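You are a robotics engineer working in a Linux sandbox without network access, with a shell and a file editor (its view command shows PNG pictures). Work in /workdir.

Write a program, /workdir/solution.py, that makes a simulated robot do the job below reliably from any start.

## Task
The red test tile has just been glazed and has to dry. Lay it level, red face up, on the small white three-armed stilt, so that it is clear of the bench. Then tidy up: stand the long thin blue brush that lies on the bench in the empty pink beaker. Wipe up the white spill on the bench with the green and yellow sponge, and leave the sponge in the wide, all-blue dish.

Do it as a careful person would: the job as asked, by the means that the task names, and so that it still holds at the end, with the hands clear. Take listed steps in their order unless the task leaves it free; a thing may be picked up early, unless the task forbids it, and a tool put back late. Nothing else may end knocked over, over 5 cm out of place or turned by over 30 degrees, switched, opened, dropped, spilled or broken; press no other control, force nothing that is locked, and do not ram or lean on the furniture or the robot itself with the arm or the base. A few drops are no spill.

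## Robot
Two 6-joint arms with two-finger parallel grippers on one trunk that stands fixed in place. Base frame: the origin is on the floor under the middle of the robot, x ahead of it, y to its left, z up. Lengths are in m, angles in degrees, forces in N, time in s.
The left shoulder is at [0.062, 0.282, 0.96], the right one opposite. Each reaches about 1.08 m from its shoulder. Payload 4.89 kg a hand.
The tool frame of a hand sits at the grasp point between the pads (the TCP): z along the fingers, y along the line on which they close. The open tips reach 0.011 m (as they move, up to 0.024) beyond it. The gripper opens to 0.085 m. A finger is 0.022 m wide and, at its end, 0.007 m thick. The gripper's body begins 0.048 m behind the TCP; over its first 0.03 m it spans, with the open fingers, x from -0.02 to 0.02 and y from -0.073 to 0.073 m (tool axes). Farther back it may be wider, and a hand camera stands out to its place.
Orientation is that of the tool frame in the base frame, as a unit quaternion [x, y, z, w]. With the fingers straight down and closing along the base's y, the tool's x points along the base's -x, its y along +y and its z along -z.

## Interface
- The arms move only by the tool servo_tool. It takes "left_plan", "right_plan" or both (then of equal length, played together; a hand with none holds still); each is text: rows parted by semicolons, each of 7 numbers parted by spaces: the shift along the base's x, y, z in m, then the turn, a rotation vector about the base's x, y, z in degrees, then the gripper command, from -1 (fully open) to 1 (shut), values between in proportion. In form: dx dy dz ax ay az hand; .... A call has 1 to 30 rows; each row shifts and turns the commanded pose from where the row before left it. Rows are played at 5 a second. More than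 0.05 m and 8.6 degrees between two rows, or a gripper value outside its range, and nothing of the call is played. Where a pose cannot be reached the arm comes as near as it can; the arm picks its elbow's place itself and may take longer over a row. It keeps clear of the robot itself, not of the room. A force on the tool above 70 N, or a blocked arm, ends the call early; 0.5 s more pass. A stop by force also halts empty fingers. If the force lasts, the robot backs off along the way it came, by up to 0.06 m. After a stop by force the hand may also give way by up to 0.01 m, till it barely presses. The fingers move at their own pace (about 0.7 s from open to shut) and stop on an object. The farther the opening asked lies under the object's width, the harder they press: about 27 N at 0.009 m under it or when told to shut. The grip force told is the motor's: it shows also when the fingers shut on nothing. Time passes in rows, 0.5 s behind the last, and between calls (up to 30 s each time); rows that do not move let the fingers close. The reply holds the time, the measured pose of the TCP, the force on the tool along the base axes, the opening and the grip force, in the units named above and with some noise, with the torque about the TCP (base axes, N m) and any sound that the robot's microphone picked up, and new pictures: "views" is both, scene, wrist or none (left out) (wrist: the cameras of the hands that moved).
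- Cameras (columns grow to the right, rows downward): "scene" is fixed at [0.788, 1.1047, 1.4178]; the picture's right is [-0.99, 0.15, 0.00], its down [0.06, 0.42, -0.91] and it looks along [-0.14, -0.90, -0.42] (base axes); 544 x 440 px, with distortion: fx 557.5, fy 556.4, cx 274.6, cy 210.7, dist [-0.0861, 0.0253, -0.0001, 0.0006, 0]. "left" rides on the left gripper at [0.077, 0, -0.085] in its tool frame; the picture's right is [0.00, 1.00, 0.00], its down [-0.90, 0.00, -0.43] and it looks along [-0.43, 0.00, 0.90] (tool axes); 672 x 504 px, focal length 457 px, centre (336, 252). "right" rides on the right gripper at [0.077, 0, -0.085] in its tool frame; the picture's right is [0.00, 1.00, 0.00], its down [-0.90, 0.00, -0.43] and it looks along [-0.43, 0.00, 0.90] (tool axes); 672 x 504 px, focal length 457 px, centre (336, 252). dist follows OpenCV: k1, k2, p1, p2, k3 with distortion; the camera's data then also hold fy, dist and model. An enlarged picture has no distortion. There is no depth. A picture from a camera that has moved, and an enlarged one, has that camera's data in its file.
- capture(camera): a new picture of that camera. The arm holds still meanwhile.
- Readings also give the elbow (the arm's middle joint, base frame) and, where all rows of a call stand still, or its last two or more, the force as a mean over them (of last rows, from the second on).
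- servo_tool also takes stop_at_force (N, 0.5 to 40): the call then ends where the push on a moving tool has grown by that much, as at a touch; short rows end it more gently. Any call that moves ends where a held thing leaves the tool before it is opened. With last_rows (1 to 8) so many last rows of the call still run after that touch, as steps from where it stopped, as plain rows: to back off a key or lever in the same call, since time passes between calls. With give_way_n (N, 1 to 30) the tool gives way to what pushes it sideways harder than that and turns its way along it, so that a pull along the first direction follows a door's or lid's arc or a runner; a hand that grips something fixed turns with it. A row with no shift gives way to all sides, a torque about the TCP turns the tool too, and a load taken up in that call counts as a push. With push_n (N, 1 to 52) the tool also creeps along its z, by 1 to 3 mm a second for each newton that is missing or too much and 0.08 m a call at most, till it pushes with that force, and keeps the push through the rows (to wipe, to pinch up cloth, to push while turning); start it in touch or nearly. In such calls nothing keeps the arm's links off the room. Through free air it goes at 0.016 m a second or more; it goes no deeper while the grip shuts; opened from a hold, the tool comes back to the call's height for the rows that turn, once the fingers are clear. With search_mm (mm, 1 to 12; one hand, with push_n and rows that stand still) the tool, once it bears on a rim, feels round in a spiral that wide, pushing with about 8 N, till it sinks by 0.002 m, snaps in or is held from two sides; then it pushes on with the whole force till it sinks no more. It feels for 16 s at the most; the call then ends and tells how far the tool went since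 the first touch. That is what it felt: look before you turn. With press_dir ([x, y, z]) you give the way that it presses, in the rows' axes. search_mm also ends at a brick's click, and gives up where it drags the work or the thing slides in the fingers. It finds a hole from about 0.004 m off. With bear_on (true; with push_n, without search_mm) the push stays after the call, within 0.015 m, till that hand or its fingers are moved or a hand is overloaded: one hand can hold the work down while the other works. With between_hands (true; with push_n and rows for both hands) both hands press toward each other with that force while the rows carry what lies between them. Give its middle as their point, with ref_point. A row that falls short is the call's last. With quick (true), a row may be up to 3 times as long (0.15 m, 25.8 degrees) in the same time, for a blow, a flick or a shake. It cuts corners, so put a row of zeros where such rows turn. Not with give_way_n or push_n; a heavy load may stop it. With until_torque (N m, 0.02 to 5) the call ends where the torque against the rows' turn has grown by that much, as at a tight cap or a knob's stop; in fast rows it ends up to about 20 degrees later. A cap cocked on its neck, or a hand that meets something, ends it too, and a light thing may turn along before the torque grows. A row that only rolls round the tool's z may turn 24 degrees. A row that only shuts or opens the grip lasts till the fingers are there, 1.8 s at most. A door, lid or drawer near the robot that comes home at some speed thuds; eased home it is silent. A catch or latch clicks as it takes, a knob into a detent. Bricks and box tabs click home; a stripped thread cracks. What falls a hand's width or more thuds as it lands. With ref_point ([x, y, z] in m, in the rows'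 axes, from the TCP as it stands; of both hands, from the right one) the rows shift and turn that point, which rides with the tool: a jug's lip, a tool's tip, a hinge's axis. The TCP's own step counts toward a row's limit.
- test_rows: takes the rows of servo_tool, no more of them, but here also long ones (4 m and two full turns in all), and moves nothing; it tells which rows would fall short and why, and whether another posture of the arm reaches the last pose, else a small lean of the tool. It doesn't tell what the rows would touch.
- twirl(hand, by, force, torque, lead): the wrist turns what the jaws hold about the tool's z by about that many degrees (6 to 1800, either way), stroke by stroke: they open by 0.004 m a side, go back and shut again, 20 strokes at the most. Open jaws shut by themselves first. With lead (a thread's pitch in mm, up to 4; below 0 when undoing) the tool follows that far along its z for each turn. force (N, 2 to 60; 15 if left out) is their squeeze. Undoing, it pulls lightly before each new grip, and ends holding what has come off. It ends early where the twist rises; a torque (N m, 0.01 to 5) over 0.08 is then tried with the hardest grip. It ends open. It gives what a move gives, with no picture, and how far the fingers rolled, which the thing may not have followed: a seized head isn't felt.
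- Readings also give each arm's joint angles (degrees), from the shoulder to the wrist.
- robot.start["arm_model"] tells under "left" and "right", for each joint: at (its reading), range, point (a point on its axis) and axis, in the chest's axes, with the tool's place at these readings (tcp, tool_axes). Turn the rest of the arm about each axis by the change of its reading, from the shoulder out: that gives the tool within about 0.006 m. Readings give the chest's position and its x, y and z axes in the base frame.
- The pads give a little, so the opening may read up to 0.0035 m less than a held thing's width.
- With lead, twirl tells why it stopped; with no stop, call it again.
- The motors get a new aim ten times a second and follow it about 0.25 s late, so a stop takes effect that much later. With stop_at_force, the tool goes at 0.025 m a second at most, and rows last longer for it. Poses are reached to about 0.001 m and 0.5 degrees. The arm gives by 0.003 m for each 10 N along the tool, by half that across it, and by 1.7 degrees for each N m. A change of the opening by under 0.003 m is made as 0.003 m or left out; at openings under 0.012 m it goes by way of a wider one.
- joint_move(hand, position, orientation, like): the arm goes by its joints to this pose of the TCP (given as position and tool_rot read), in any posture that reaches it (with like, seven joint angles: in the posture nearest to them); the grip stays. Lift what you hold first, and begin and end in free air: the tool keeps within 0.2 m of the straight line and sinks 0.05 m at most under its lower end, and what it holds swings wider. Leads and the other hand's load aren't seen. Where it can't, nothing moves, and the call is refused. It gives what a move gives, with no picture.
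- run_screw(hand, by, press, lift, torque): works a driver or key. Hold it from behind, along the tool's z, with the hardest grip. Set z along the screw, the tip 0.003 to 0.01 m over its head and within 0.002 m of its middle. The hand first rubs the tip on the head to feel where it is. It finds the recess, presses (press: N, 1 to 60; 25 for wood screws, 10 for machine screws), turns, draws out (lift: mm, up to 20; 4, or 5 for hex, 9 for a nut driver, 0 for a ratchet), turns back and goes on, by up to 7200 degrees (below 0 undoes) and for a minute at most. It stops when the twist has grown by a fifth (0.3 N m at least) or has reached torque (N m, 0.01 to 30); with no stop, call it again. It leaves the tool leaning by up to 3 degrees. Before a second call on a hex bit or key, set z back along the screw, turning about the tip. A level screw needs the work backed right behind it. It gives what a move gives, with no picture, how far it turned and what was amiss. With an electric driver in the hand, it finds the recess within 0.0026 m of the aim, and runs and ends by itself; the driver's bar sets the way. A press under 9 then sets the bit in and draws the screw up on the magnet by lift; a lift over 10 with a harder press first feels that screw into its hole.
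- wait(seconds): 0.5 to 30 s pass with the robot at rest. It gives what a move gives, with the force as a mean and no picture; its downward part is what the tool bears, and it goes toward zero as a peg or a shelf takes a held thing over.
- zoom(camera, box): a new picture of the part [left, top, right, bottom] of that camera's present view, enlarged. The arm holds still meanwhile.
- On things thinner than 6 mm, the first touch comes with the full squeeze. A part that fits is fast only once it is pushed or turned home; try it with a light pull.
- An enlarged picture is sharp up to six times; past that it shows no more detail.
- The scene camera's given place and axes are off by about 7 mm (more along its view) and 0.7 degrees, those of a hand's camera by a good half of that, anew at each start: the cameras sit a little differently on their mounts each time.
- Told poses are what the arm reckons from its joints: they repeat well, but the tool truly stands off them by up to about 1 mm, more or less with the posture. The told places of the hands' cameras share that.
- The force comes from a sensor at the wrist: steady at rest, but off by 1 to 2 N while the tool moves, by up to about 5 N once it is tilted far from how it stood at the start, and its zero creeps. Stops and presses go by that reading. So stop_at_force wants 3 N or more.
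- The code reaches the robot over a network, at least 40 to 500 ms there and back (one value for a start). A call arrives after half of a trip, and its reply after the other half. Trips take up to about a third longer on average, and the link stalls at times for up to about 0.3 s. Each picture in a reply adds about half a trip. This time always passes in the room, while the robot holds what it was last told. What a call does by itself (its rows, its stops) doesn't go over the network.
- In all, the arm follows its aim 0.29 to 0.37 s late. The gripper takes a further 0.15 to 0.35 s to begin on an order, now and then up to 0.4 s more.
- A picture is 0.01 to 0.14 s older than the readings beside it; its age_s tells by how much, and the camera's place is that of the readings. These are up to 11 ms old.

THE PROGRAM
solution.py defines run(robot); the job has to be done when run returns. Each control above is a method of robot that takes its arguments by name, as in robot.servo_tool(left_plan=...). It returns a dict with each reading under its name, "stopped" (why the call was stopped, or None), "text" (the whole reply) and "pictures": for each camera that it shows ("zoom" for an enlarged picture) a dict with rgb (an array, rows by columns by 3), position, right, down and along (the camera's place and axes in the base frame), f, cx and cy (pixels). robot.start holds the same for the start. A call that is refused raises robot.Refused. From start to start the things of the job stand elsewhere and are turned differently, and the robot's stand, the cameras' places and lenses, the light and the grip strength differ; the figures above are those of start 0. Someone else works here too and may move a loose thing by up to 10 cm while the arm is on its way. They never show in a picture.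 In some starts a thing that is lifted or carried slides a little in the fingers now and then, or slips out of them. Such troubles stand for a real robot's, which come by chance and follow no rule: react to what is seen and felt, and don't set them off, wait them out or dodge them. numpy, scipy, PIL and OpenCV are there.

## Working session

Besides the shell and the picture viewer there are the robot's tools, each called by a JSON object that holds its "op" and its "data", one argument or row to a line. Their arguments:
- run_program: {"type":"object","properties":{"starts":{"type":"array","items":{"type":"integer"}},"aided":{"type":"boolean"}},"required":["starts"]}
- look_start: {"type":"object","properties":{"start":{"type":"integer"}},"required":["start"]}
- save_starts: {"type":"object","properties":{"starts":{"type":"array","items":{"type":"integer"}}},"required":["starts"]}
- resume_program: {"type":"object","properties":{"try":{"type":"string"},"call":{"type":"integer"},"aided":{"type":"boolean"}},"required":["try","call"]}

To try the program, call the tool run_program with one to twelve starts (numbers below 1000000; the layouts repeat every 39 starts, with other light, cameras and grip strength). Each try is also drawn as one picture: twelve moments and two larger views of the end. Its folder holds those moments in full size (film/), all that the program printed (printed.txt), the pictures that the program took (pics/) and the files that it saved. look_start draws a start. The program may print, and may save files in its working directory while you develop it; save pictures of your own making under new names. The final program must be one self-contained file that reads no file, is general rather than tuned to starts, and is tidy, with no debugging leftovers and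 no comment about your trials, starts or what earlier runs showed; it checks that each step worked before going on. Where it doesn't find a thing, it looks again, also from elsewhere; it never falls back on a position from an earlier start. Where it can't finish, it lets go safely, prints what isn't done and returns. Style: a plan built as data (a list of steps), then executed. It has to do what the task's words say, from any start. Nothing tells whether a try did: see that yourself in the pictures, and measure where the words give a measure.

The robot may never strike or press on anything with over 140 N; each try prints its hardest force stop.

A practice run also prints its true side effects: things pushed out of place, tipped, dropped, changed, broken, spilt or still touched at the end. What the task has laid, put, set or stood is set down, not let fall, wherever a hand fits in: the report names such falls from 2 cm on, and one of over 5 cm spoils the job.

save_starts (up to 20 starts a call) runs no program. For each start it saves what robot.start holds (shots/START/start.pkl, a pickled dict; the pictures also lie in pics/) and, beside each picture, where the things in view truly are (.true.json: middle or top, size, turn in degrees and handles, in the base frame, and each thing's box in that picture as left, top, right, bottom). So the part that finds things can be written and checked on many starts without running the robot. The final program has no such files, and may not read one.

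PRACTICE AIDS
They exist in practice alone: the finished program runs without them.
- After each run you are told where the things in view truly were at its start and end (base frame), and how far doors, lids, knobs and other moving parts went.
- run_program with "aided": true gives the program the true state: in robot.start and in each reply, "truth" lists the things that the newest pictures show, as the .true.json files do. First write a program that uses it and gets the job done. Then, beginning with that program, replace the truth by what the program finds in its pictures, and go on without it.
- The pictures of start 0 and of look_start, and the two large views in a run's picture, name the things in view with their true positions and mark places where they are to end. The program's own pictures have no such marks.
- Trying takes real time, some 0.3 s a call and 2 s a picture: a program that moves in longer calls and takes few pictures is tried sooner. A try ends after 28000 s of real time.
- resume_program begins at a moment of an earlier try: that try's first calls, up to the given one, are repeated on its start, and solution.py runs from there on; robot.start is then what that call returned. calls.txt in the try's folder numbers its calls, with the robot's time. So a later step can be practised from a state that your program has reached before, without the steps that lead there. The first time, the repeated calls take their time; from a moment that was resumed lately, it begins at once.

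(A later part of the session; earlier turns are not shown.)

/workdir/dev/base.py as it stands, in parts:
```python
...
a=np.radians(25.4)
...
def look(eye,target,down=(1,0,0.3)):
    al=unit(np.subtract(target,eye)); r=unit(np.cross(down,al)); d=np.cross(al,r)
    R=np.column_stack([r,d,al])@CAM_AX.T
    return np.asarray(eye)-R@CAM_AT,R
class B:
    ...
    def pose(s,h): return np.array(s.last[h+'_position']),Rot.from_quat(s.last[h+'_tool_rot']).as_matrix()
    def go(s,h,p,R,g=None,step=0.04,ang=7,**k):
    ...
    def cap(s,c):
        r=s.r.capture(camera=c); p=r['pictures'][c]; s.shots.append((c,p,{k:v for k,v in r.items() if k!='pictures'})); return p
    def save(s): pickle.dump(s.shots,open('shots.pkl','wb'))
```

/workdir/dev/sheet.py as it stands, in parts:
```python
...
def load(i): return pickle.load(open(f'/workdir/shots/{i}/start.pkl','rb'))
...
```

```bash
cd /workdir; ls runs/004_start28 runs/004_start28/pics | head -60; cat > dev/mont.py <<'E'
import sys,pickle,numpy as np,cv2
def mont(ims,cols,out,scale=1):
    h=max(i.shape[0] for i in ims);w=max(i.shape[1] for i in ims)
    rows=-(-len(ims)//cols); S=np.zeros((rows*h,cols*w,3),np.uint8)
    for k,i in enumerate(ims): S[k//cols*h:k//cols*h+i.shape[0],k%cols*w:k%cols*w+i.shape[1]]=i
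    if scale!=1: S=cv2.resize(S,None,fx=scale,fy=scale,interpolation=cv2.INTER_AREA if scale<1 else cv2.INTER_CUBIC)
    cv2.imwrite(out,S[...,::-1])
def lab(im,t):
    im=np.ascontiguousarray(im).copy(); cv2.putText(im,str(t),(5,20),0,0.6,(255,0,255),2); return im
E
cd dev; python3 -c "
from mont import *
S=pickle.load(open('../runs/004_start28/shots.pkl','rb'))
mont([lab(p['rgb'][::-1,::-1] if c!='scene' else p['rgb'],k) for k,(c,p,r) in enumerate(S)][:9],3,'../view/a.png')
mont([lab(p['rgb'][::-1,::-1] if c!='scene' else p['rgb'],k) for k,(c,p,r) in enumerate(S)][9:],3,'../view/b.png')
"
```

```text
runs/004_start28:
calls.txt
film
film.png
pics
printed.txt
shots.pkl
solution.py

runs/004_start28/pics:
000_left.json
000_left.png
000_right.json
000_right.png
000_scene.json
000_scene.png
002_left.json
002_left.png
004_left.json
004_left.png
007_left.json
007_left.png
010_left.json
010_left.png
012_left.json
012_left.png
015_left.json
015_left.png
017_left.json
017_left.png
020_left.json
020_left.png
021_scene.json
021_scene.png
023_right.json
023_right.png
025_right.json
025_right.png
028_right.json
028_right.png
030_right.json
030_right.png
033_right.json
033_right.png
035_right.json
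035_right.png
038_right.json
038_right.png
039_scene.json
039_scene.png
```

View /workdir/view/a.png

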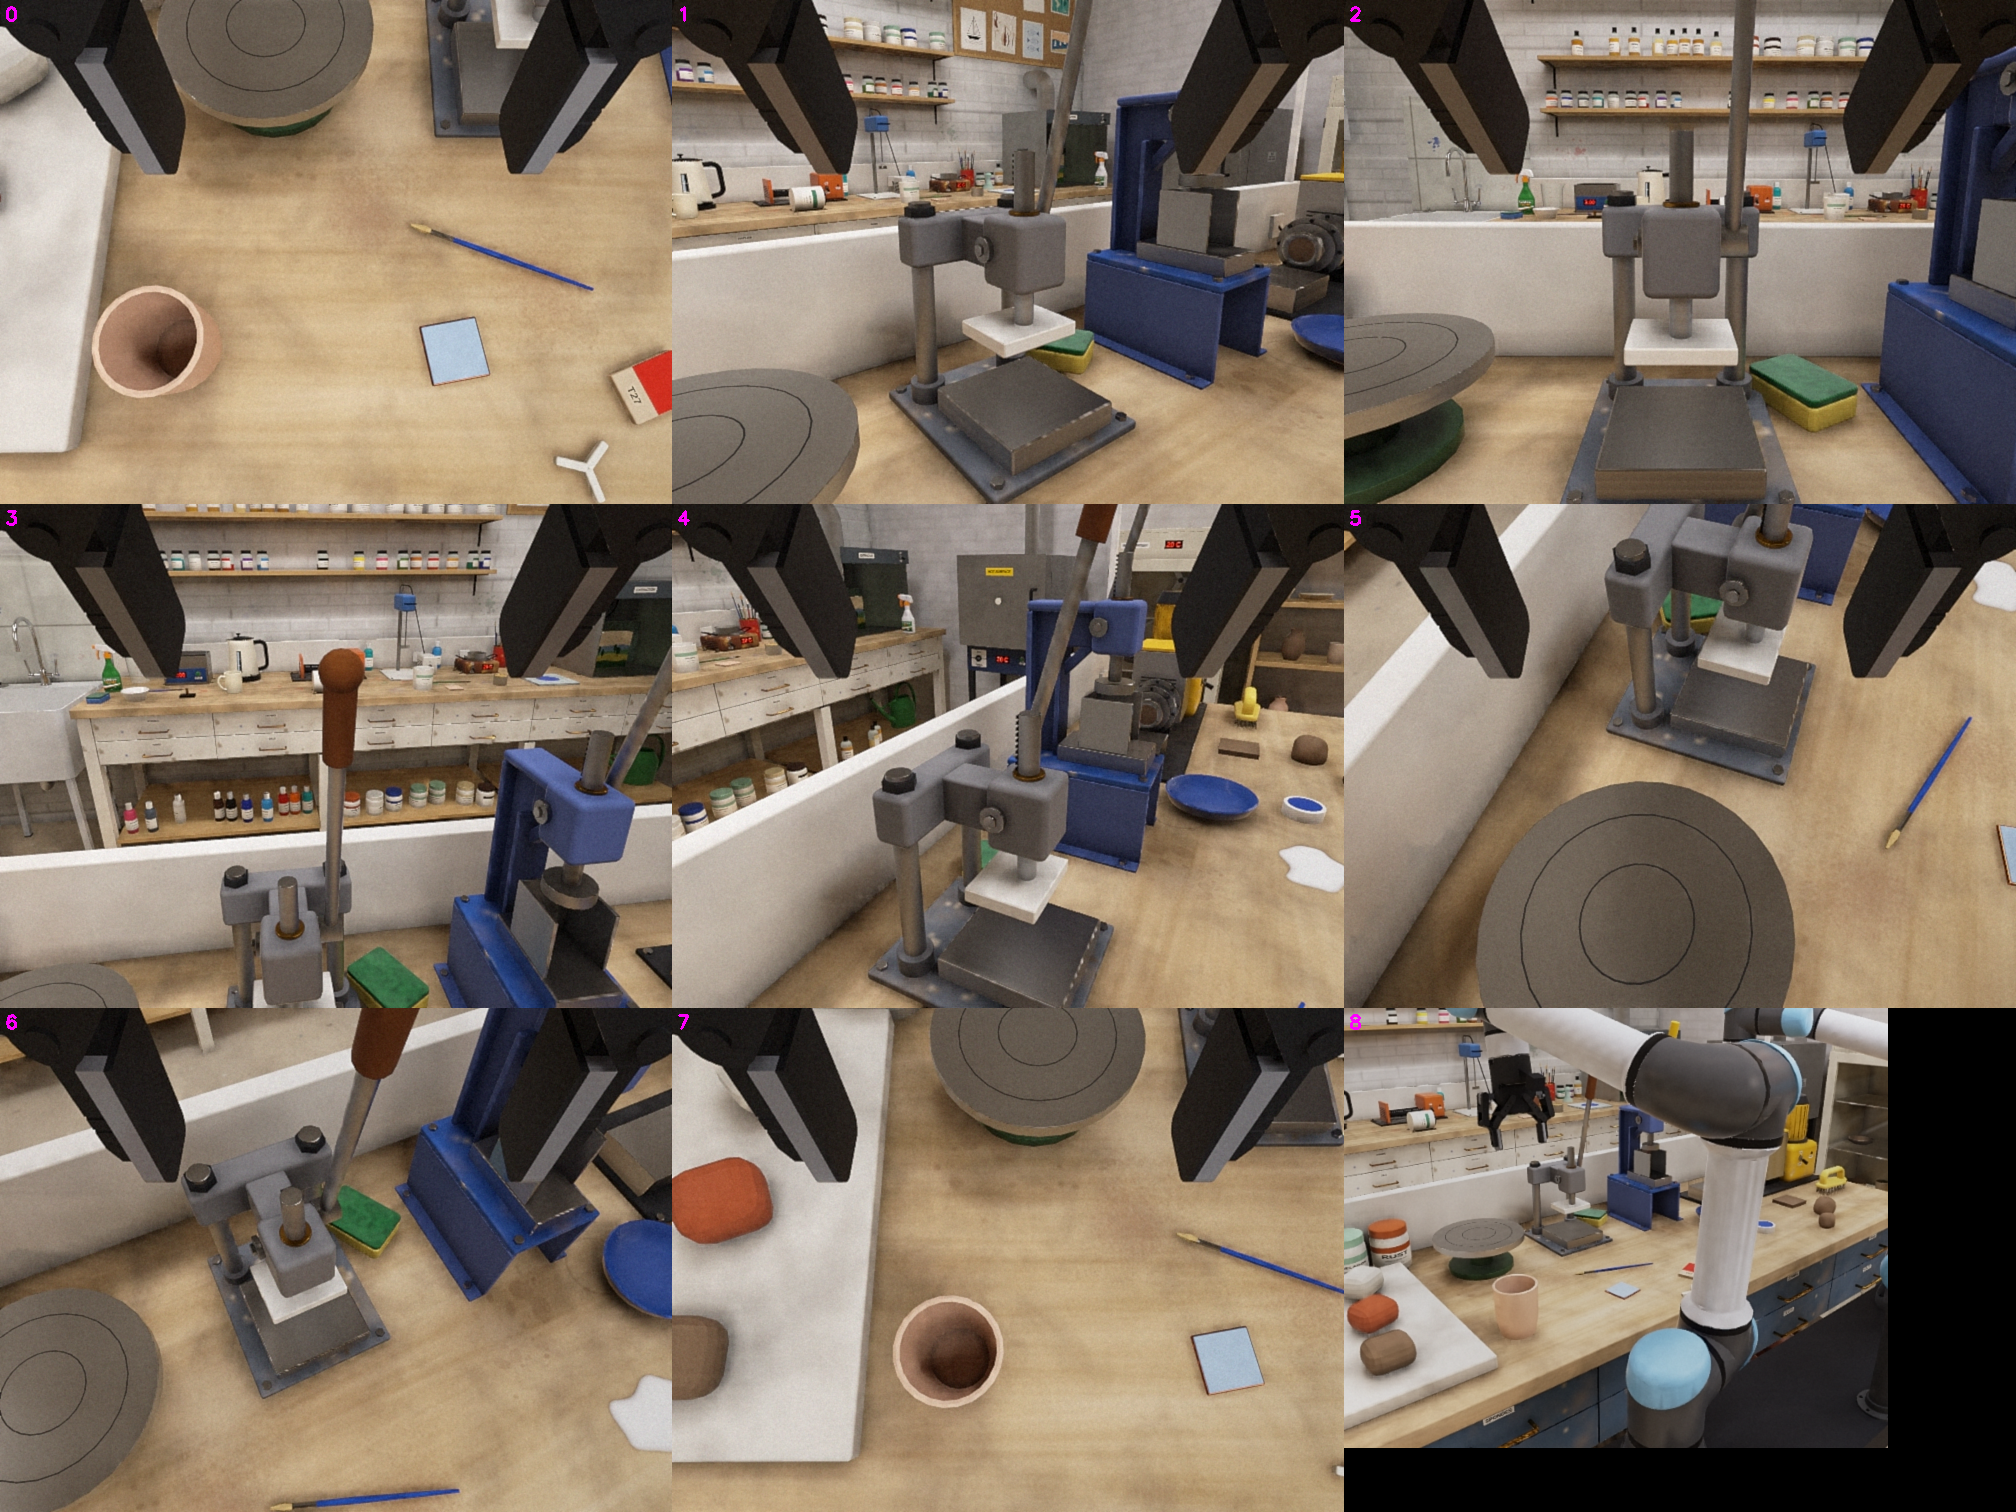

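View /workdir/view/b.png

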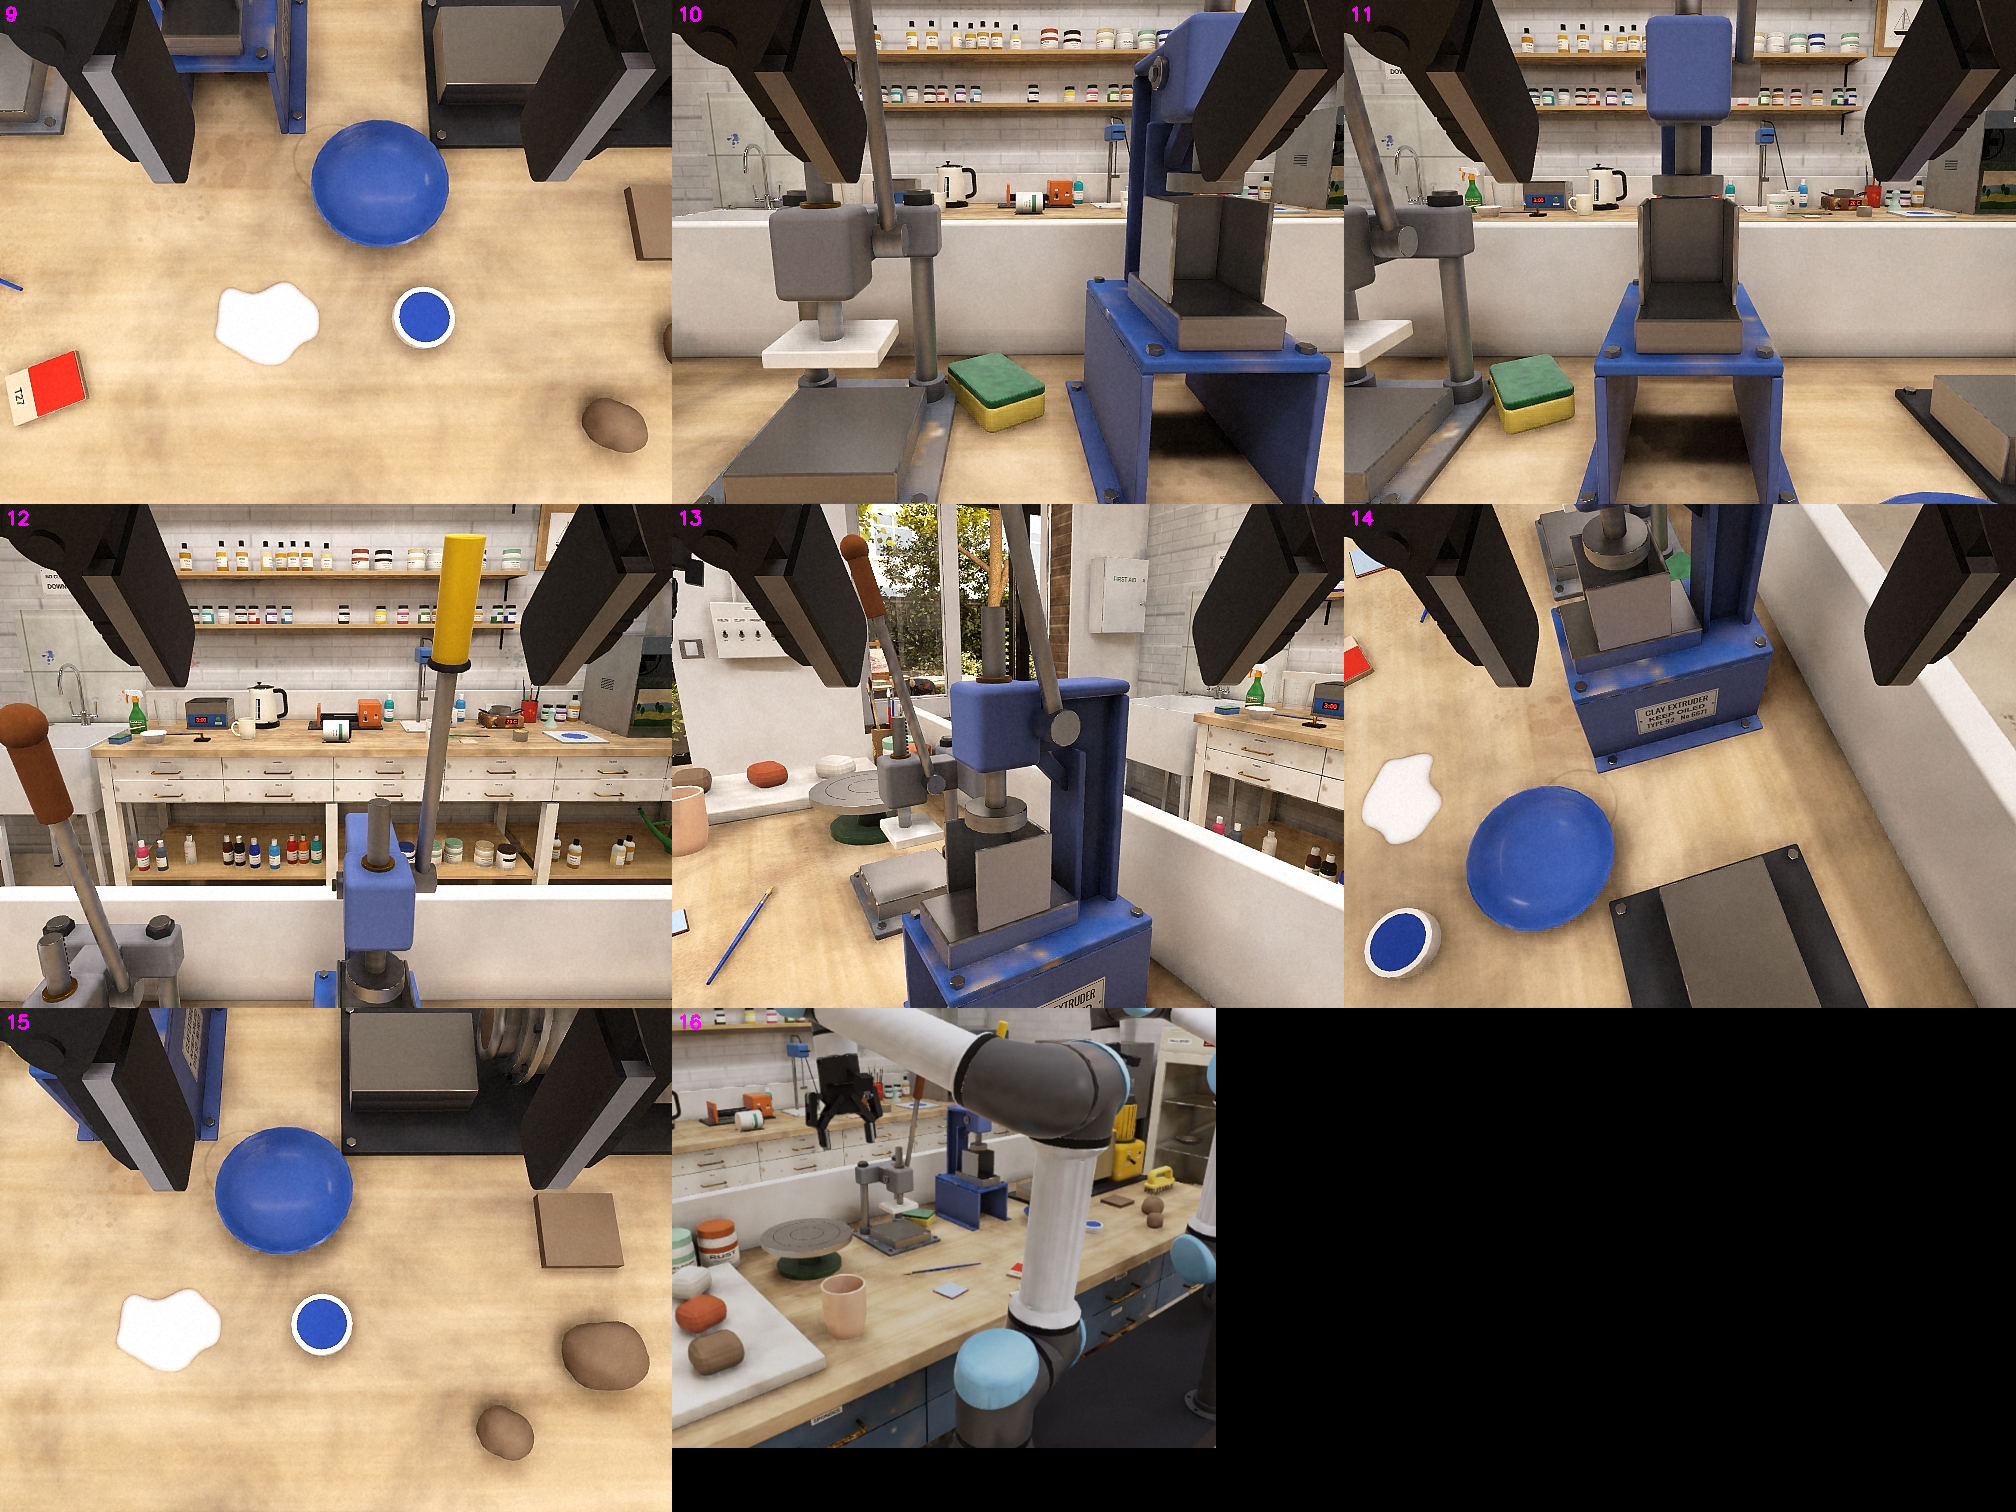

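```bash
cd /workdir/dev; cat > tri.py <<'E'
from mont import *
S=pickle.load(open('../runs/004_start28/shots.pkl','rb'))
def ray(k,U,V):
    p=S[k][1]; u=671-U%672; v=503-V%504
    d=p['along']+p['right']*(u-p['cx'])/p['f']+p['down']*(v-p['cy'])/p['f']
    return p['position'],d/np.linalg.norm(d)
def tri(*obs):
    A=0;b=0
    for o in obs:
        c,d=ray(*o); M=np.eye(3)-np.outer(d,d); A=A+M; b=b+M@c
    x=np.linalg.solve(A,b); return x.round(3),max(round(float(np.linalg.norm(np.cross(x-ray(*o)[0],ray(*o)[1]))),3) for o in obs)
def on(ax,val,*o):
    c,d=ray(*o); return (c+d*(val-c[ax])/d[ax]).round(3)
if __name__=='__main__':
  for n,o in dict(pFL=(6,265,1397),pFR=(6,391,1339),pFL2=(5,1786,785),pBL=(5,1608,731),pFR2=(1,1136,426),pBL2=(1,891,398),pFL3=(0,434,137),
     eFR=(14,1598,772),eBR=(14,1763,728),eFL=(6,472,1300),eBL=(6,396,1190),eFR2=(9,306,133),eFR3=(15,218,1140),eFL3=(15,78,1140),pugFL=(15,342,1155),pugBL=(14,1797,844),slab=(7,858,1460),
     wall=(10,1000,357),wall2=(14,1900,850)).items(): print(n,on(2,.882,*o))
  print('colL',tri((6,200,1175),(3,236,874),(4,898,776),(1,918,206)))
  print('colR',tri((6,311,1137),(4,968,737),(10,917,194),(12,161,925)))
  print('ball',tri((3,342,668),(12,23,725),(13,853,547)))
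  print('hubend',tri((11,1407,241),(13,936,785)))
  print('ramtop',tri((3,288,882),(6,290,1193),(12,52,939),(2,1682,131)))
  print('headbot',on(0,.735,2,1645,297),on(0,.735,2,1718,297),on(0,.735,2,1645,208),on(1,.1,4,1066,790))
  print('platen',tri((1,1001,357),(4,1035,922)),tri((1,1075,326),(10,882,367)),tri((1,963,333),(4,965,897)))
  print('anvil',tri((1,1013,446),(2,1597,470)),tri((1,1112,402),(2,1763,470),(10,896,473)),tri((1,938,381),(2,1618,388)))
  print('ex top FL',tri((10,1139,362),(11,1594,364),(1,1221,278)),'FR',tri((10,1329,356),(11,1784,364),(13,938,995)),'BL',tri((10,1086,281),(1,1087,251),(3,455,897)),'BR',tri((13,1151,917),(14,1773,645)))
  print('tray FL',tri((10,1179,319),(11,1635,320)),'FR',tri((10,1285,318),(11,1742,320),(13,949,946)))
  print('barrel',tri((10,1175,199),(11,1638,203)),tri((10,1272,203),(11,1738,203),(13,976,851)),tri((13,1050,836),(14,1668,568)))
  print('exhead',tri((11,1730,122),(13,984,772),(12,412,948)),tri((11,1730,18),(13,982,693),(12,414,872)),tri((11,1648,122),(12,347,950)),'back',on(1,-.21,13,1130,682),on(1,-.21,13,1118,900),on(1,-.15,4,1027,603))
  print('exhub',tri((13,1063,727),(12,436,880)),'exram',tri((12,379,803),(13,993,608),(3,600,735)))
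  print('exlever',on(1,-.222,12,465,537),on(1,-.222,13,1012,504),on(1,-.222,13,1055,712))
  print('wheel',on(2,.965,5,1636,923),on(2,.965,5,1636,782),on(2,.965,7,1038,1130),on(2,.965,7,932,1040),on(2,.965,7,1145,1040),tri((5,1636,923),(7,1037,1033),(6,40,1390)))
  print('pug',tri((15,350,1090),(9,437,84)),tri((15,350,1090),(14,1660,888)),tri((14,1765,853),(11,1934,376)))
  print('walltop',on(0,.98,10,1000,222),'slabtop',tri((7,853,1460),(0,69,452)))
E
python3 tri.py
```

```text
pFL [0.687 0.182 0.882]
pFR [0.685 0.017 0.882]
pFL2 [0.687 0.186 0.882]
pBL [0.885 0.187 0.882]
pFR2 [0.688 0.017 0.882]
pBL2 [0.878 0.186 0.882]
pFL3 [0.685 0.186 0.882]
eFR [ 0.698 -0.262  0.882]
eBR [ 0.897 -0.262  0.882]
eFL [ 0.686 -0.102  0.882]
eBL [ 0.878 -0.097  0.882]
eFR2 [ 0.69  -0.266  0.882]
eFR3 [ 0.689 -0.265  0.882]
eFL3 [ 0.689 -0.106  0.882]
pugFL [ 0.67  -0.407  0.882]
pugBL [ 0.879 -0.404  0.882]
slab [0.354 0.541 0.882]
wall [ 0.954 -0.035  0.882]
wall2 [ 0.979 -0.441  0.882]
colL (array([0.851, 0.155, 1.089]), 0.001)
colR (array([0.852, 0.041, 1.088]), 0.003)
ball (array([0.717, 0.055, 1.34 ]), 0.002)
hubend (array([0.798, 0.049, 1.056]), 0.0)
ramtop (array([0.762, 0.098, 1.14 ]), 0.003)
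headbot [0.735 0.124 1.025] [0.735 0.072 1.025] [0.735 0.124 1.089] [0.725 0.1   1.081]
platen (array([0.731, 0.145, 0.978]), 0.001) (array([0.74 , 0.051, 0.974]), 0.003) (array([0.802, 0.139, 0.972]), 0.001)
anvil (array([0.702, 0.156, 0.912]), 0.001) (array([0.704, 0.038, 0.909]), 0.003) (array([0.823, 0.157, 0.913]), 0.004)
ex top FL (array([ 0.693, -0.125,  0.998]), 0.005) FR (array([ 0.688, -0.242,  1.001]), 0.003) BL (array([ 0.89 , -0.124,  0.995]), 0.003) BR (array([ 0.901, -0.234,  0.994]), 0.002)
tray FL (array([ 0.7  , -0.151,  1.021]), 0.0) FR (array([ 0.705, -0.221,  1.021]), 0.002)
barrel (array([ 0.723, -0.152,  1.095]), 0.001) (array([ 0.73 , -0.219,  1.094]), 0.002) (array([ 0.803, -0.206,  1.088]), 0.003)
exhead (array([ 0.74 , -0.213,  1.15 ]), 0.003) (array([ 0.742, -0.212,  1.213]), 0.003) (array([ 0.737, -0.159,  1.148]), 0.001) back [ 0.881 -0.21   1.21 ] [ 0.884 -0.21   1.002] [ 0.875 -0.15   1.204]
exhub (array([ 0.788, -0.242,  1.184]), 0.002) exram (array([ 0.765, -0.184,  1.265]), 0.003)
exlever [ 0.697 -0.222  1.449] [ 0.759 -0.222  1.328] [ 0.796 -0.222  1.193]
wheel [0.768 0.373 0.965] [0.81  0.271 0.965] [0.655 0.371 0.965] [0.756 0.476 0.965] [0.757 0.262 0.965] (array([0.768, 0.372, 0.964]), 0.003)
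pug (array([ 0.744, -0.416,  0.897]), 0.0) (array([ 0.728, -0.414,  0.92 ]), 0.001) (array([ 0.828, -0.417,  0.926]), 0.006)
walltop [ 0.98  -0.035  1.048] slabtop (array([0.356, 0.54 , 0.899]), 0.001)
```

```bash
cd /workdir; cat dev/base.py > solution.py; cat >> solution.py <<'E'
def yawR(y,tilt=0):
    return Rot.from_euler('z',y,degrees=True).as_matrix()@Rot.from_euler('y',-tilt,degrees=True).as_matrix()@np.diag([-1.,1,-1])
def run(robot):
    b=B(robot)
    P=np.array([.55,.25,1.1])
    p,R=look((.55,-.15,1.22),(.55,.25,1.26),(0,0,1)); r=b.go('right',p,R); print(r['right_position'],p,r['right_joint angles'])
    for yaw,g in ((0,-1),(0,1),(90,1),(90,0),(90,-1)):
        b.go('left',P,yawR(yaw),g); r=b.go('left',P,yawR(yaw),g); r=robot.wait(seconds=1); b.last=r
        print(yaw,g,r['left_position'],r['left_grip_width'],r['left_joint angles']); b.cap('right')
    p,R=look((.45,-.3,1.35),(.35,.35,1.35),(0,0,1)); r=b.go('right',p,R); b.cap('right')
    b.go('right',(.4,-.4,1.25),yawR(0))
    # touch the bench
    for g in (-1,-.7,-.4,-.1,.2,.5,.8,1):
        b.go('left',(.62,.33,.925),yawR(0),g); r=b.last=robot.wait(seconds=1)
        r=b.go('left',(.62,.33,.88),yawR(0),g,step=.003,stop_at_force=4)
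        w=b.last=robot.wait(seconds=.5)
        print(g,r['left_grip_width'],r['left_position'],r['left_contact_force'],w['left_position'],w['left_contact_force'],r['clock'])
    print(r['text'])
    r=b.go('left',(.62,.33,.95),yawR(0)); print(r['left_position'])
    b.go('left',(.5,.4,1.2),yawR(0))
    T={t['name']:t for t in robot.start['truth']['things']} if isinstance(robot.start['truth'],dict) else {t['name']:t for t in robot.start['truth']}
    c=np.array(T['sponge']['centre']); print(T['sponge'])
    R=yawR(20,45)
    b.go('right',c+[0,0,.12],R,1)
    b.go('right',c+[0,0,.05],R,1)
    r=b.go('right',c+[0,0,.0],R,1,step=.003,stop_at_force=4); print(r['right_position'],r['right_contact_force']); b.cap('scene')
    for k in range(4):
        r=b.last=robot.servo_tool(right_plan=';'.join(['-0.005 0 0 0 0 0 1']*4),views='scene'); print(r['right_position'],r['right_contact_force'],[t for t in r['truth'] if t['name']=='sponge'])
    b.cap('right')
    p,_=b.pose('right'); b.go('right',p+[0,0,.1],R); b.cap('right')
    b.save()
E
```

```text
(no output)
```

{"op": "run_program", "data": {
  "starts": [11],
  "aided": true
}}

```text
start 11: the program ran to its end; ended at 115 s after 69 calls; force stops 0; side effects: clay sponge was laid on the spill, not wiped over it; picture: runs/005_start11/film.png
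truly, at the start (base frame, m): glaze test tile middle [0.749, 0.097, 0.884], turned -97.0 degrees; kiln stilt middle [0.918, 0.079, 0.884], turned -80.0 degrees; underglaze brush middle [0.832, 0.192, 0.884], turned 94.0 degrees; bisque beaker middle [0.672, 0.514, 0.932], turned -61.0 degrees; sponge middle [0.728, -0.014, 0.896]; stoneware dish middle [0.994, -0.282, 0.895], turned 166.0 degrees; powdered enamel plaque middle [0.7, 0.23, 0.882], turned -80.0 degrees
truly, at the end (base frame, m): glaze test tile middle [0.749, 0.097, 0.884], turned -97.0 degrees; kiln stilt middle [0.918, 0.079, 0.884], turned -80.0 degrees; underglaze brush middle [0.832, 0.192, 0.884], turned 94.0 degrees; bisque beaker middle [0.672, 0.514, 0.932], turned -61.0 degrees; sponge middle [0.651, -0.015, 0.896]; stoneware dish middle [0.994, -0.282, 0.895], turned 166.0 degrees; powdered enamel plaque middle [0.7, 0.23, 0.882], turned -80.0 degrees; underglaze pan middle [0.73, -0.33, 0.89], turned -90.0 degrees; clay bench cloths drawer middle [0.806, 0.171, 0.76], slid to 0.0 (shut 0.0, open 0.317); clay bench stamps drawer middle [0.806, -0.271, 0.76], slid to 0.0 (shut 0.0, open 0.317); clay extruder ram middle [1.06, -0.13, 1.156], slid to -0.0 (shut 0.0, open 0.075); clay bench tools drawer middle [0.806, 0.171, 0.65], slid to 0.0 (shut 0.0, open 0.317); tile press ram middle [1.065, 0.15, 1.009], slid to -0.0 (shut 0.0, open 0.06)
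truly, parts that move: clay bench cloths drawer slides from 0 (shut) to 317 (open) mm: 0 at the start, 0 to 0 on the way, 0 at the end; clay bench tools drawer slides from 0 (shut) to 317 (open) mm: 0 at the start, 0 to 0 on the way, 0 at the end; clay bench sponges drawer slides from 0 (shut) to 317 (open) mm: 0 at the start, 0 to 0 on the way, 0 at the end; clay bench ribs drawer slides from 0 (shut) to 317 (open) mm: 0 at the start, 0 to 0 on the way, 0 at the end; clay bench stamps drawer slides from 0 (shut) to 317 (open) mm: 0 at the start, 0 to 0 on the way, 0 at the end; tile press ram slides from 0 (shut) to 60 (open) mm: -0 at the start, -0 to -0 on the way, -0 at the end; clay extruder ram slides from 0 (shut) to 75 (open) mm: -0 at the start, -0 to -0 on the way, -0 at the end; tile press lever turns from 0 (shut) to 70 (open) degrees: -0 at the start, -0 to -0 on the way, -0 at the end
 stopped in row 9 (left hand): the force on the tool changed by as much as was asked; the commanded pose now lies on the row's line, as far along as the tool got
1 0.0 [0.6201, 0.3299, 0.9038] [-0.2, 0.3, 1.3] [0.62, 0.3299, 0.9038] [-0.5, 0.3, 0.7] 93.7
clock: 93.7
left_position: [0.6201, 0.3299, 0.9038]
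left_tool_rot: [0.0, 1.0, 0.0, 0.002]
left_contact_force: [-0.2, 0.3, 1.3]
left_wrist_torque: [-0.06, -0.06, 0.03]
left_grip_width: 0.0
left_finger_force: 17.0
left_joint angles: [-4.5, 17.3, 0.0, 106.9, 124.3, 90.0, -4.5]
left_elbow: [0.1871, 0.423, 1.3661]
right_position: [0.4012, -0.4006, 1.2508]
right_tool_rot: [-0.004, 1.0, 0.003, -0.002]
right_contact_force: [0.7, 0.2, 0.3]
right_wrist_torque: [-0.04, 0.09, 0.0]
right_grip_width: 0.0851
right_finger_force: 0.1
right_joint angles: [-20.1, -21.0, 0.0, 90.6, 69.3, 89.7, -20.4]
right_elbow: [-0.0811, -0.361, 1.3569]
left joints allow a turn about the tool's z of: [170.0, -180.0]
chest position: [-0.0001, -0.0, 0.9601]
chest axes: [[1.0, 0.0, 0.0], [0.0, 1.0, 0.0], [0.0, 0.0, 1.0]]
stopped in row 9 (left hand): the force on the tool changed by as much as was asked; the commanded pose now lies on the row's line, as far along as the tool got
[0.6203, 0.3307, 0.9496]
{'name': 'sponge', 'centre': [0.728, -0.014, 0.896], 'corners': [[0.773, -0.044, 0.897], [0.739, 0.039, 0.909], [0.683, 0.016, 0.897], [0.717, -0.067, 0.883]], 'top_z': 0.912}
stopped stopped in row 10 (right hand): the force on the tool changed by as much as was asked; the commanded pose now lies on the row's line, as far along as the tool got
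[0.7282, -0.014, 0.9276] [0.6, 1.8, 3.4]
[0.7099, -0.0146, 0.9277] [3.2, 1.9, 3.4] [{'name': 'sponge', 'centre': [0.715, -0.015, 0.896], 'corners': [[0.761, -0.044, 0.888], [0.726, 0.039, 0.885], [0.67, 0.015, 0.908], [0.706, -0.068, 0.884]], 'top_z': 0.915}]
[0.6899, -0.015, 0.9284] [2.6, 1.8, 2.9] [{'name': 'sponge', 'centre': [0.695, -0.015, 0.896], 'corners': [[0.741, -0.044, 0.888], [0.705, 0.039, 0.885], [0.649, 0.014, 0.908], [0.686, -0.069, 0.884]], 'top_z': 0.915}]
[0.6698, -0.015, 0.928] [2.7, 1.4, 3.2] [{'name': 'sponge', 'centre': [0.675, -0.015, 0.896], 'corners': [[0.722, -0.044, 0.888], [0.685, 0.038, 0.885], [0.629, 0.013, 0.908], [0.667, -0.069, 0.884]], 'top_z': 0.915}]
[0.6499, -0.0145, 0.9284] [3.0, 1.5, 2.9] [{'name': 'sponge', 'centre': [0.655, -0.015, 0.896], 'corners': [[0.701, -0.044, 0.888], [0.665, 0.039, 0.884], [0.609, 0.014, 0.908], [0.647, -0.069, 0.884]], 'top_z': 0.915}]
```

```bash
cd /workdir; grep -v "^stopped" runs/005_start11/printed.txt | head -14; cd dev; python3 -c "
from mont import *
S=pickle.load(open('../runs/005_start11/shots.pkl','rb'))
mont([lab(p['rgb'][::-1,::-1] if c!='scene' else p['rgb'],k) for k,(c,p,r) in enumerate(S)],3,'../view/a.png')
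"
```

```text
[0.5492, -0.0446, 1.2634] [ 0.55       -0.04402678  1.26385973] [1.5, 0.4, 0.0, 97.0, 102.7, 19.5, -84.4]
0 -1 [0.55, 0.2501, 1.1004] 0.0851 [4.2, 1.5, 0.0, 94.7, 96.2, 90.0, 4.1]
0 1 [0.5499, 0.2503, 1.1002] 0.0 [4.2, 1.5, 0.0, 94.7, 96.2, 90.0, 4.1]
90 1 [0.5499, 0.2502, 1.1003] 0.0 [4.2, 1.6, 0.0, 94.6, 96.1, 90.0, 94.1]
90 0 [0.5499, 0.2502, 1.1001] 0.0422 [4.2, 1.4, 0.0, 94.9, 96.6, 90.0, 94.6]
90 -1 [0.5497, 0.2503, 1.1003] 0.0851 [4.1, 1.4, 0.0, 94.9, 96.4, 90.0, 94.1]
-1 0.0851 [0.6204, 0.3309, 0.8909] [0.3, 1.0, 1.6] [0.6204, 0.3308, 0.891] [0.2, 0.4, 0.9] 43.4
-0.7 0.0723 [0.6198, 0.3298, 0.8953] [0.8, 0.5, 2.1] [0.6197, 0.3297, 0.8954] [0.8, 0.5, 1.5] 51.0
-0.4 0.0595 [0.6201, 0.3302, 0.8989] [0.5, 0.3, 1.3] [0.6201, 0.3302, 0.8989] [0.2, 0.4, 0.4] 58.4
-0.1 0.0464 [0.6204, 0.3301, 0.9015] [0.1, 0.8, 1.2] [0.6204, 0.3301, 0.9016] [0.5, 0.7, 0.9] 65.7
0.2 0.0346 [0.62, 0.3301, 0.903] [0.4, 0.4, 1.0] [0.62, 0.33, 0.903] [0.5, 0.7, 0.6] 72.8
0.5 0.0218 [0.6201, 0.3299, 0.9041] [0.2, 0.4, 1.6] [0.6201, 0.3299, 0.9042] [0.5, 0.5, 1.0] 79.8
0.8 0.0093 [0.6203, 0.3299, 0.9043] [0.4, 0.2, 1.7] [0.6201, 0.3299, 0.9043] [0.5, 0.4, 0.9] 86.7
1 0.0 [0.6201, 0.3299, 0.9038] [-0.2, 0.3, 1.3] [0.62, 0.3299, 0.9038] [-0.5, 0.3, 0.7] 93.7
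```

View /workdir/view/a.png

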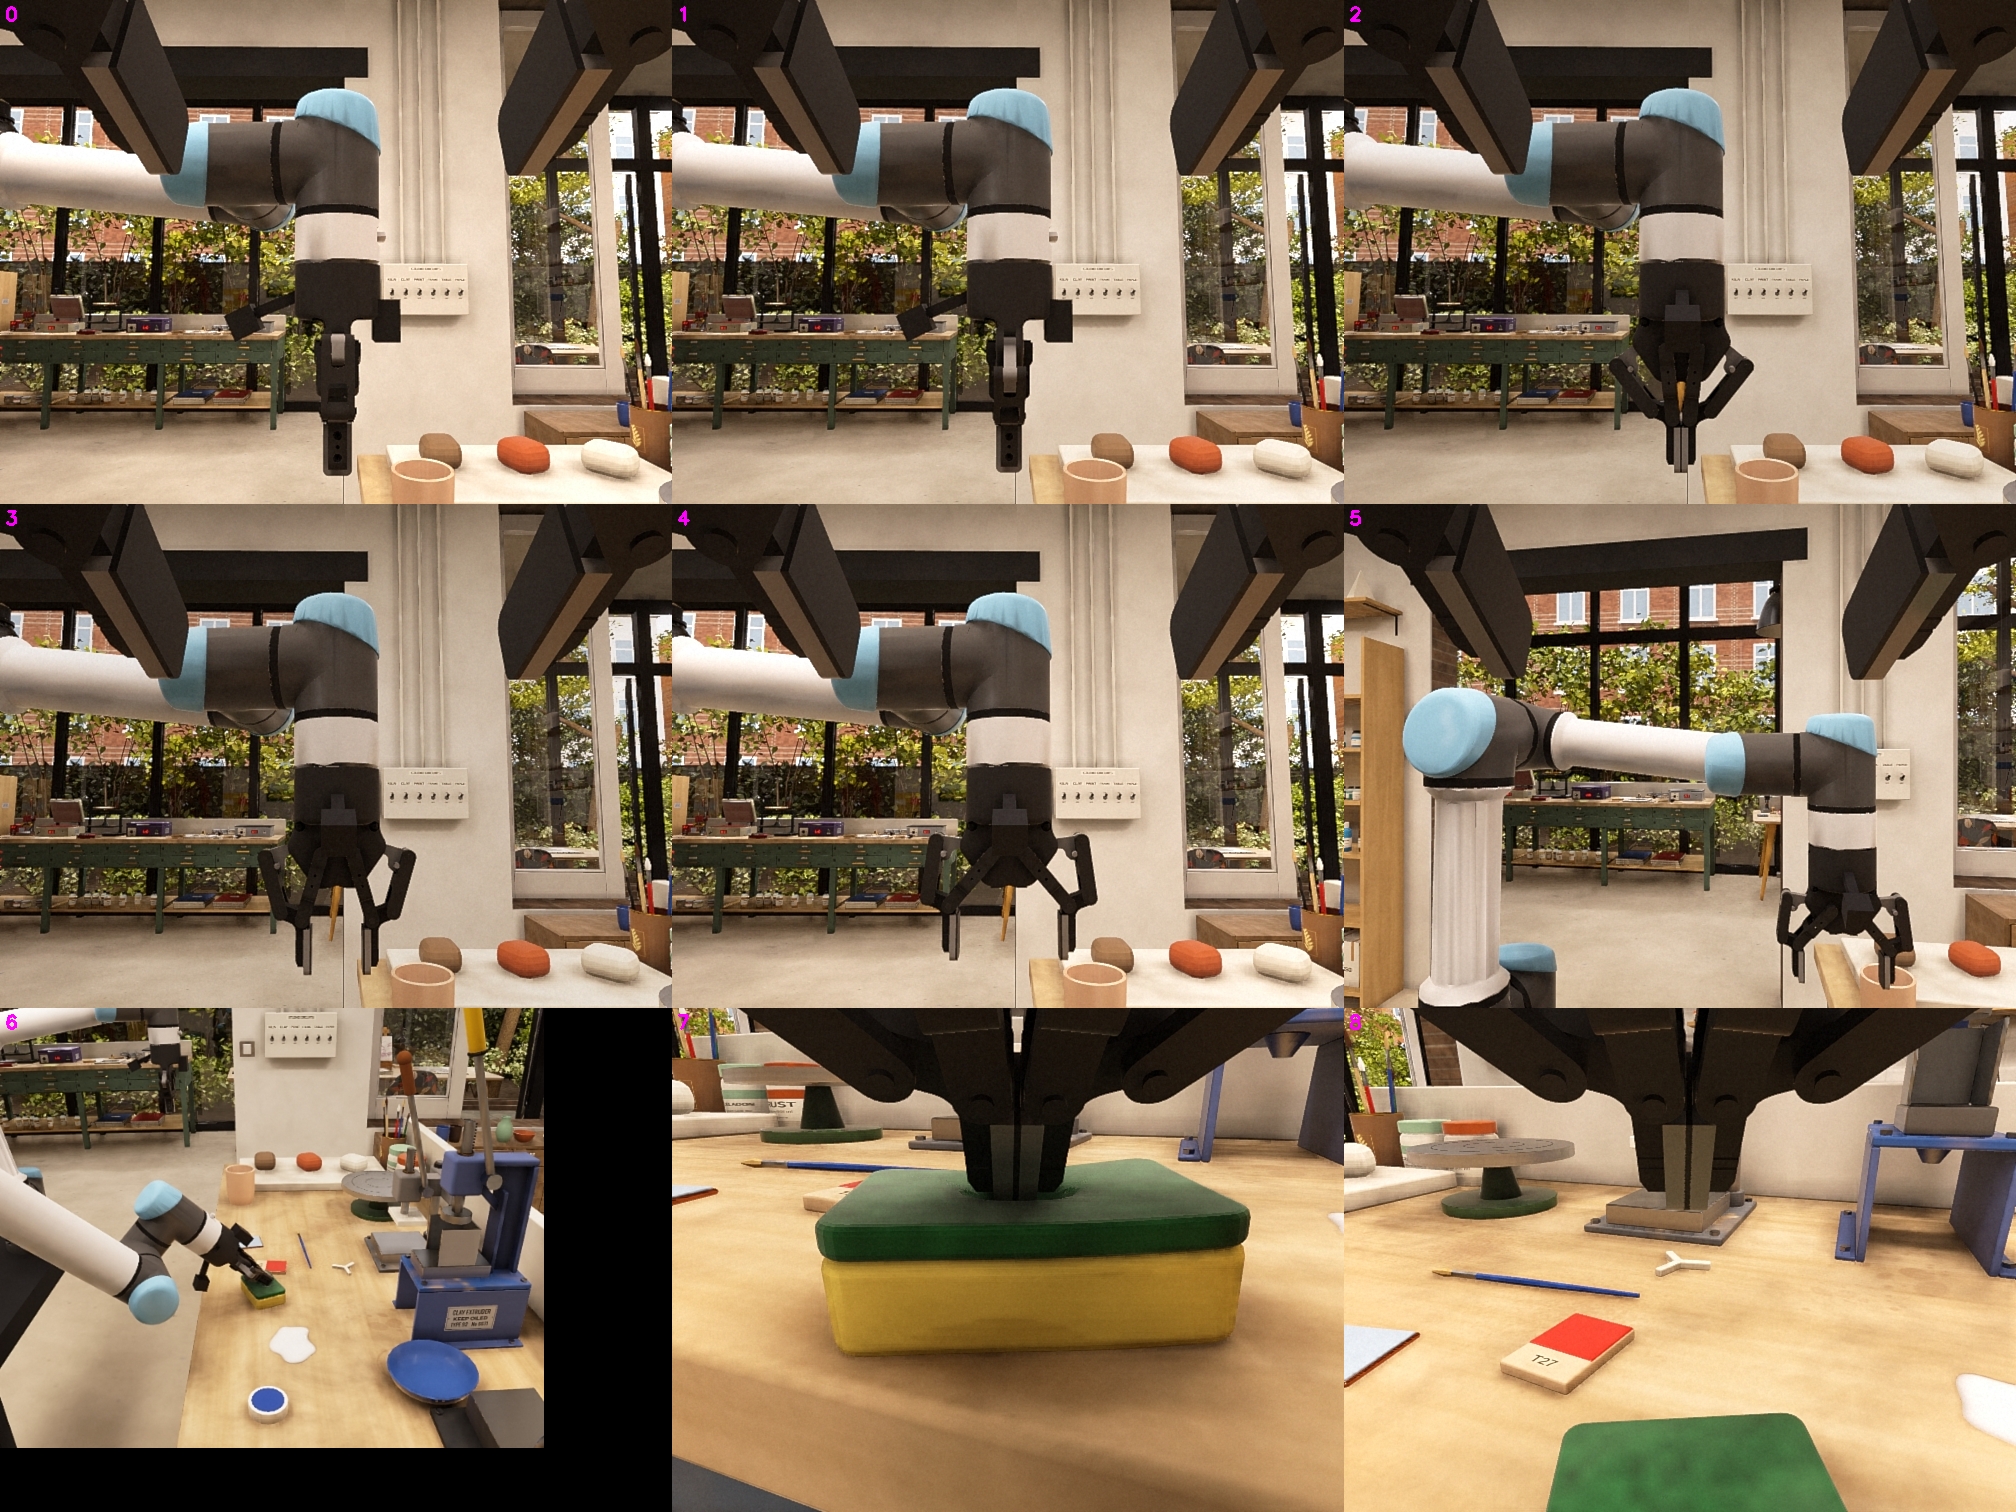

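```bash
cd /workdir/dev; cat > m2.py <<'E'
import tri,pickle,numpy as np
tri.S=pickle.load(open('../runs/005_start11/shots.pkl','rb'))
P=np.array([.55,.25,1.1])
def f(k,pts,y=.25):
    print(k,[tuple(float(round(v,3)) for v in (-(tri.on(1,y,k,*p)-P))[[0,2]]) for p in pts])
f(0,[(296,280),(379,280),(296,318),(225,315),(250,302),(262,328),(237,340),(296,295),(400,300),(400,342),(375,342),(385,237),(337,88),(296,110),(380,150),(162,165),(250,123),(250,208),(318,390),(358,390)])
f(2,[(1610,368),(1752,368),(1625,345),(1645,415),(1655,425),(1668,430),(1670,465),(1681,472),(1636,320)])
f(3,[(259,856),(416,856),(273,918),(402,916),(294,930),(297,965),(305,974),(378,965),(337,886)])
f(4,[(927,840),(1088,836),(920,900),(1097,900),(940,920),(943,950),(957,959),(1076,950),(1010,886)])
f(5,[(1600,725),(1600,775)],.38)
E
python3 m2.py
```

```text
0 [(0.034, -0.136), (-0.039, -0.136), (0.033, -0.103), (0.095, -0.105), (0.073, -0.116), (0.063, -0.094), (0.084, -0.084), (0.033, -0.123), (-0.057, -0.118), (-0.057, -0.082), (-0.035, -0.082), (-0.045, -0.174), (-0.002, -0.312), (0.035, -0.29), (-0.041, -0.253), (0.155, -0.239), (0.077, -0.278), (0.075, -0.2), (0.014, -0.042), (-0.02, -0.042)]
2 [(0.059, -0.06), (-0.063, -0.06), (0.046, -0.08), (0.028, -0.021), (0.02, -0.013), (0.009, -0.009), (0.007, 0.02), (-0.003, 0.025), (0.037, -0.101)]
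3 [(0.065, -0.074), (-0.071, -0.074), (0.052, -0.022), (-0.058, -0.024), (0.034, -0.012), (0.031, 0.016), (0.024, 0.024), (-0.037, 0.016), (-0.002, -0.049)]
4 [(0.069, -0.087), (-0.071, -0.091), (0.073, -0.037), (-0.078, -0.037), (0.056, -0.02), (0.053, 0.004), (0.041, 0.012), (-0.059, 0.004), (-0.003, -0.049)]
5 [(0.333, -0.298), (0.334, -0.221)]
```

```bash
cd /workdir
cat dev/base.py > solution.py; cat >> solution.py <<'E'
def yawR(y,tilt=0):
    return Rot.from_euler('z',y,degrees=True).as_matrix()@Rot.from_euler('y',-tilt,degrees=True).as_matrix()@np.diag([-1.,1,-1])
def run(robot):
    b=B(robot)
    b.go('left',(.5,.42,1.24),yawR(0,0)); b.cap('left')
    b.go('right',(.5,-.1,1.22),yawR(0,15)); b.cap('right')
    b.go('right',(.5,-.36,1.24),yawR(0,0)); b.cap('right')
    b.go('left',(.5,.12,1.24),yawR(0,0)); b.cap('left')
    b.save()
E
```

```text
(no output)
```

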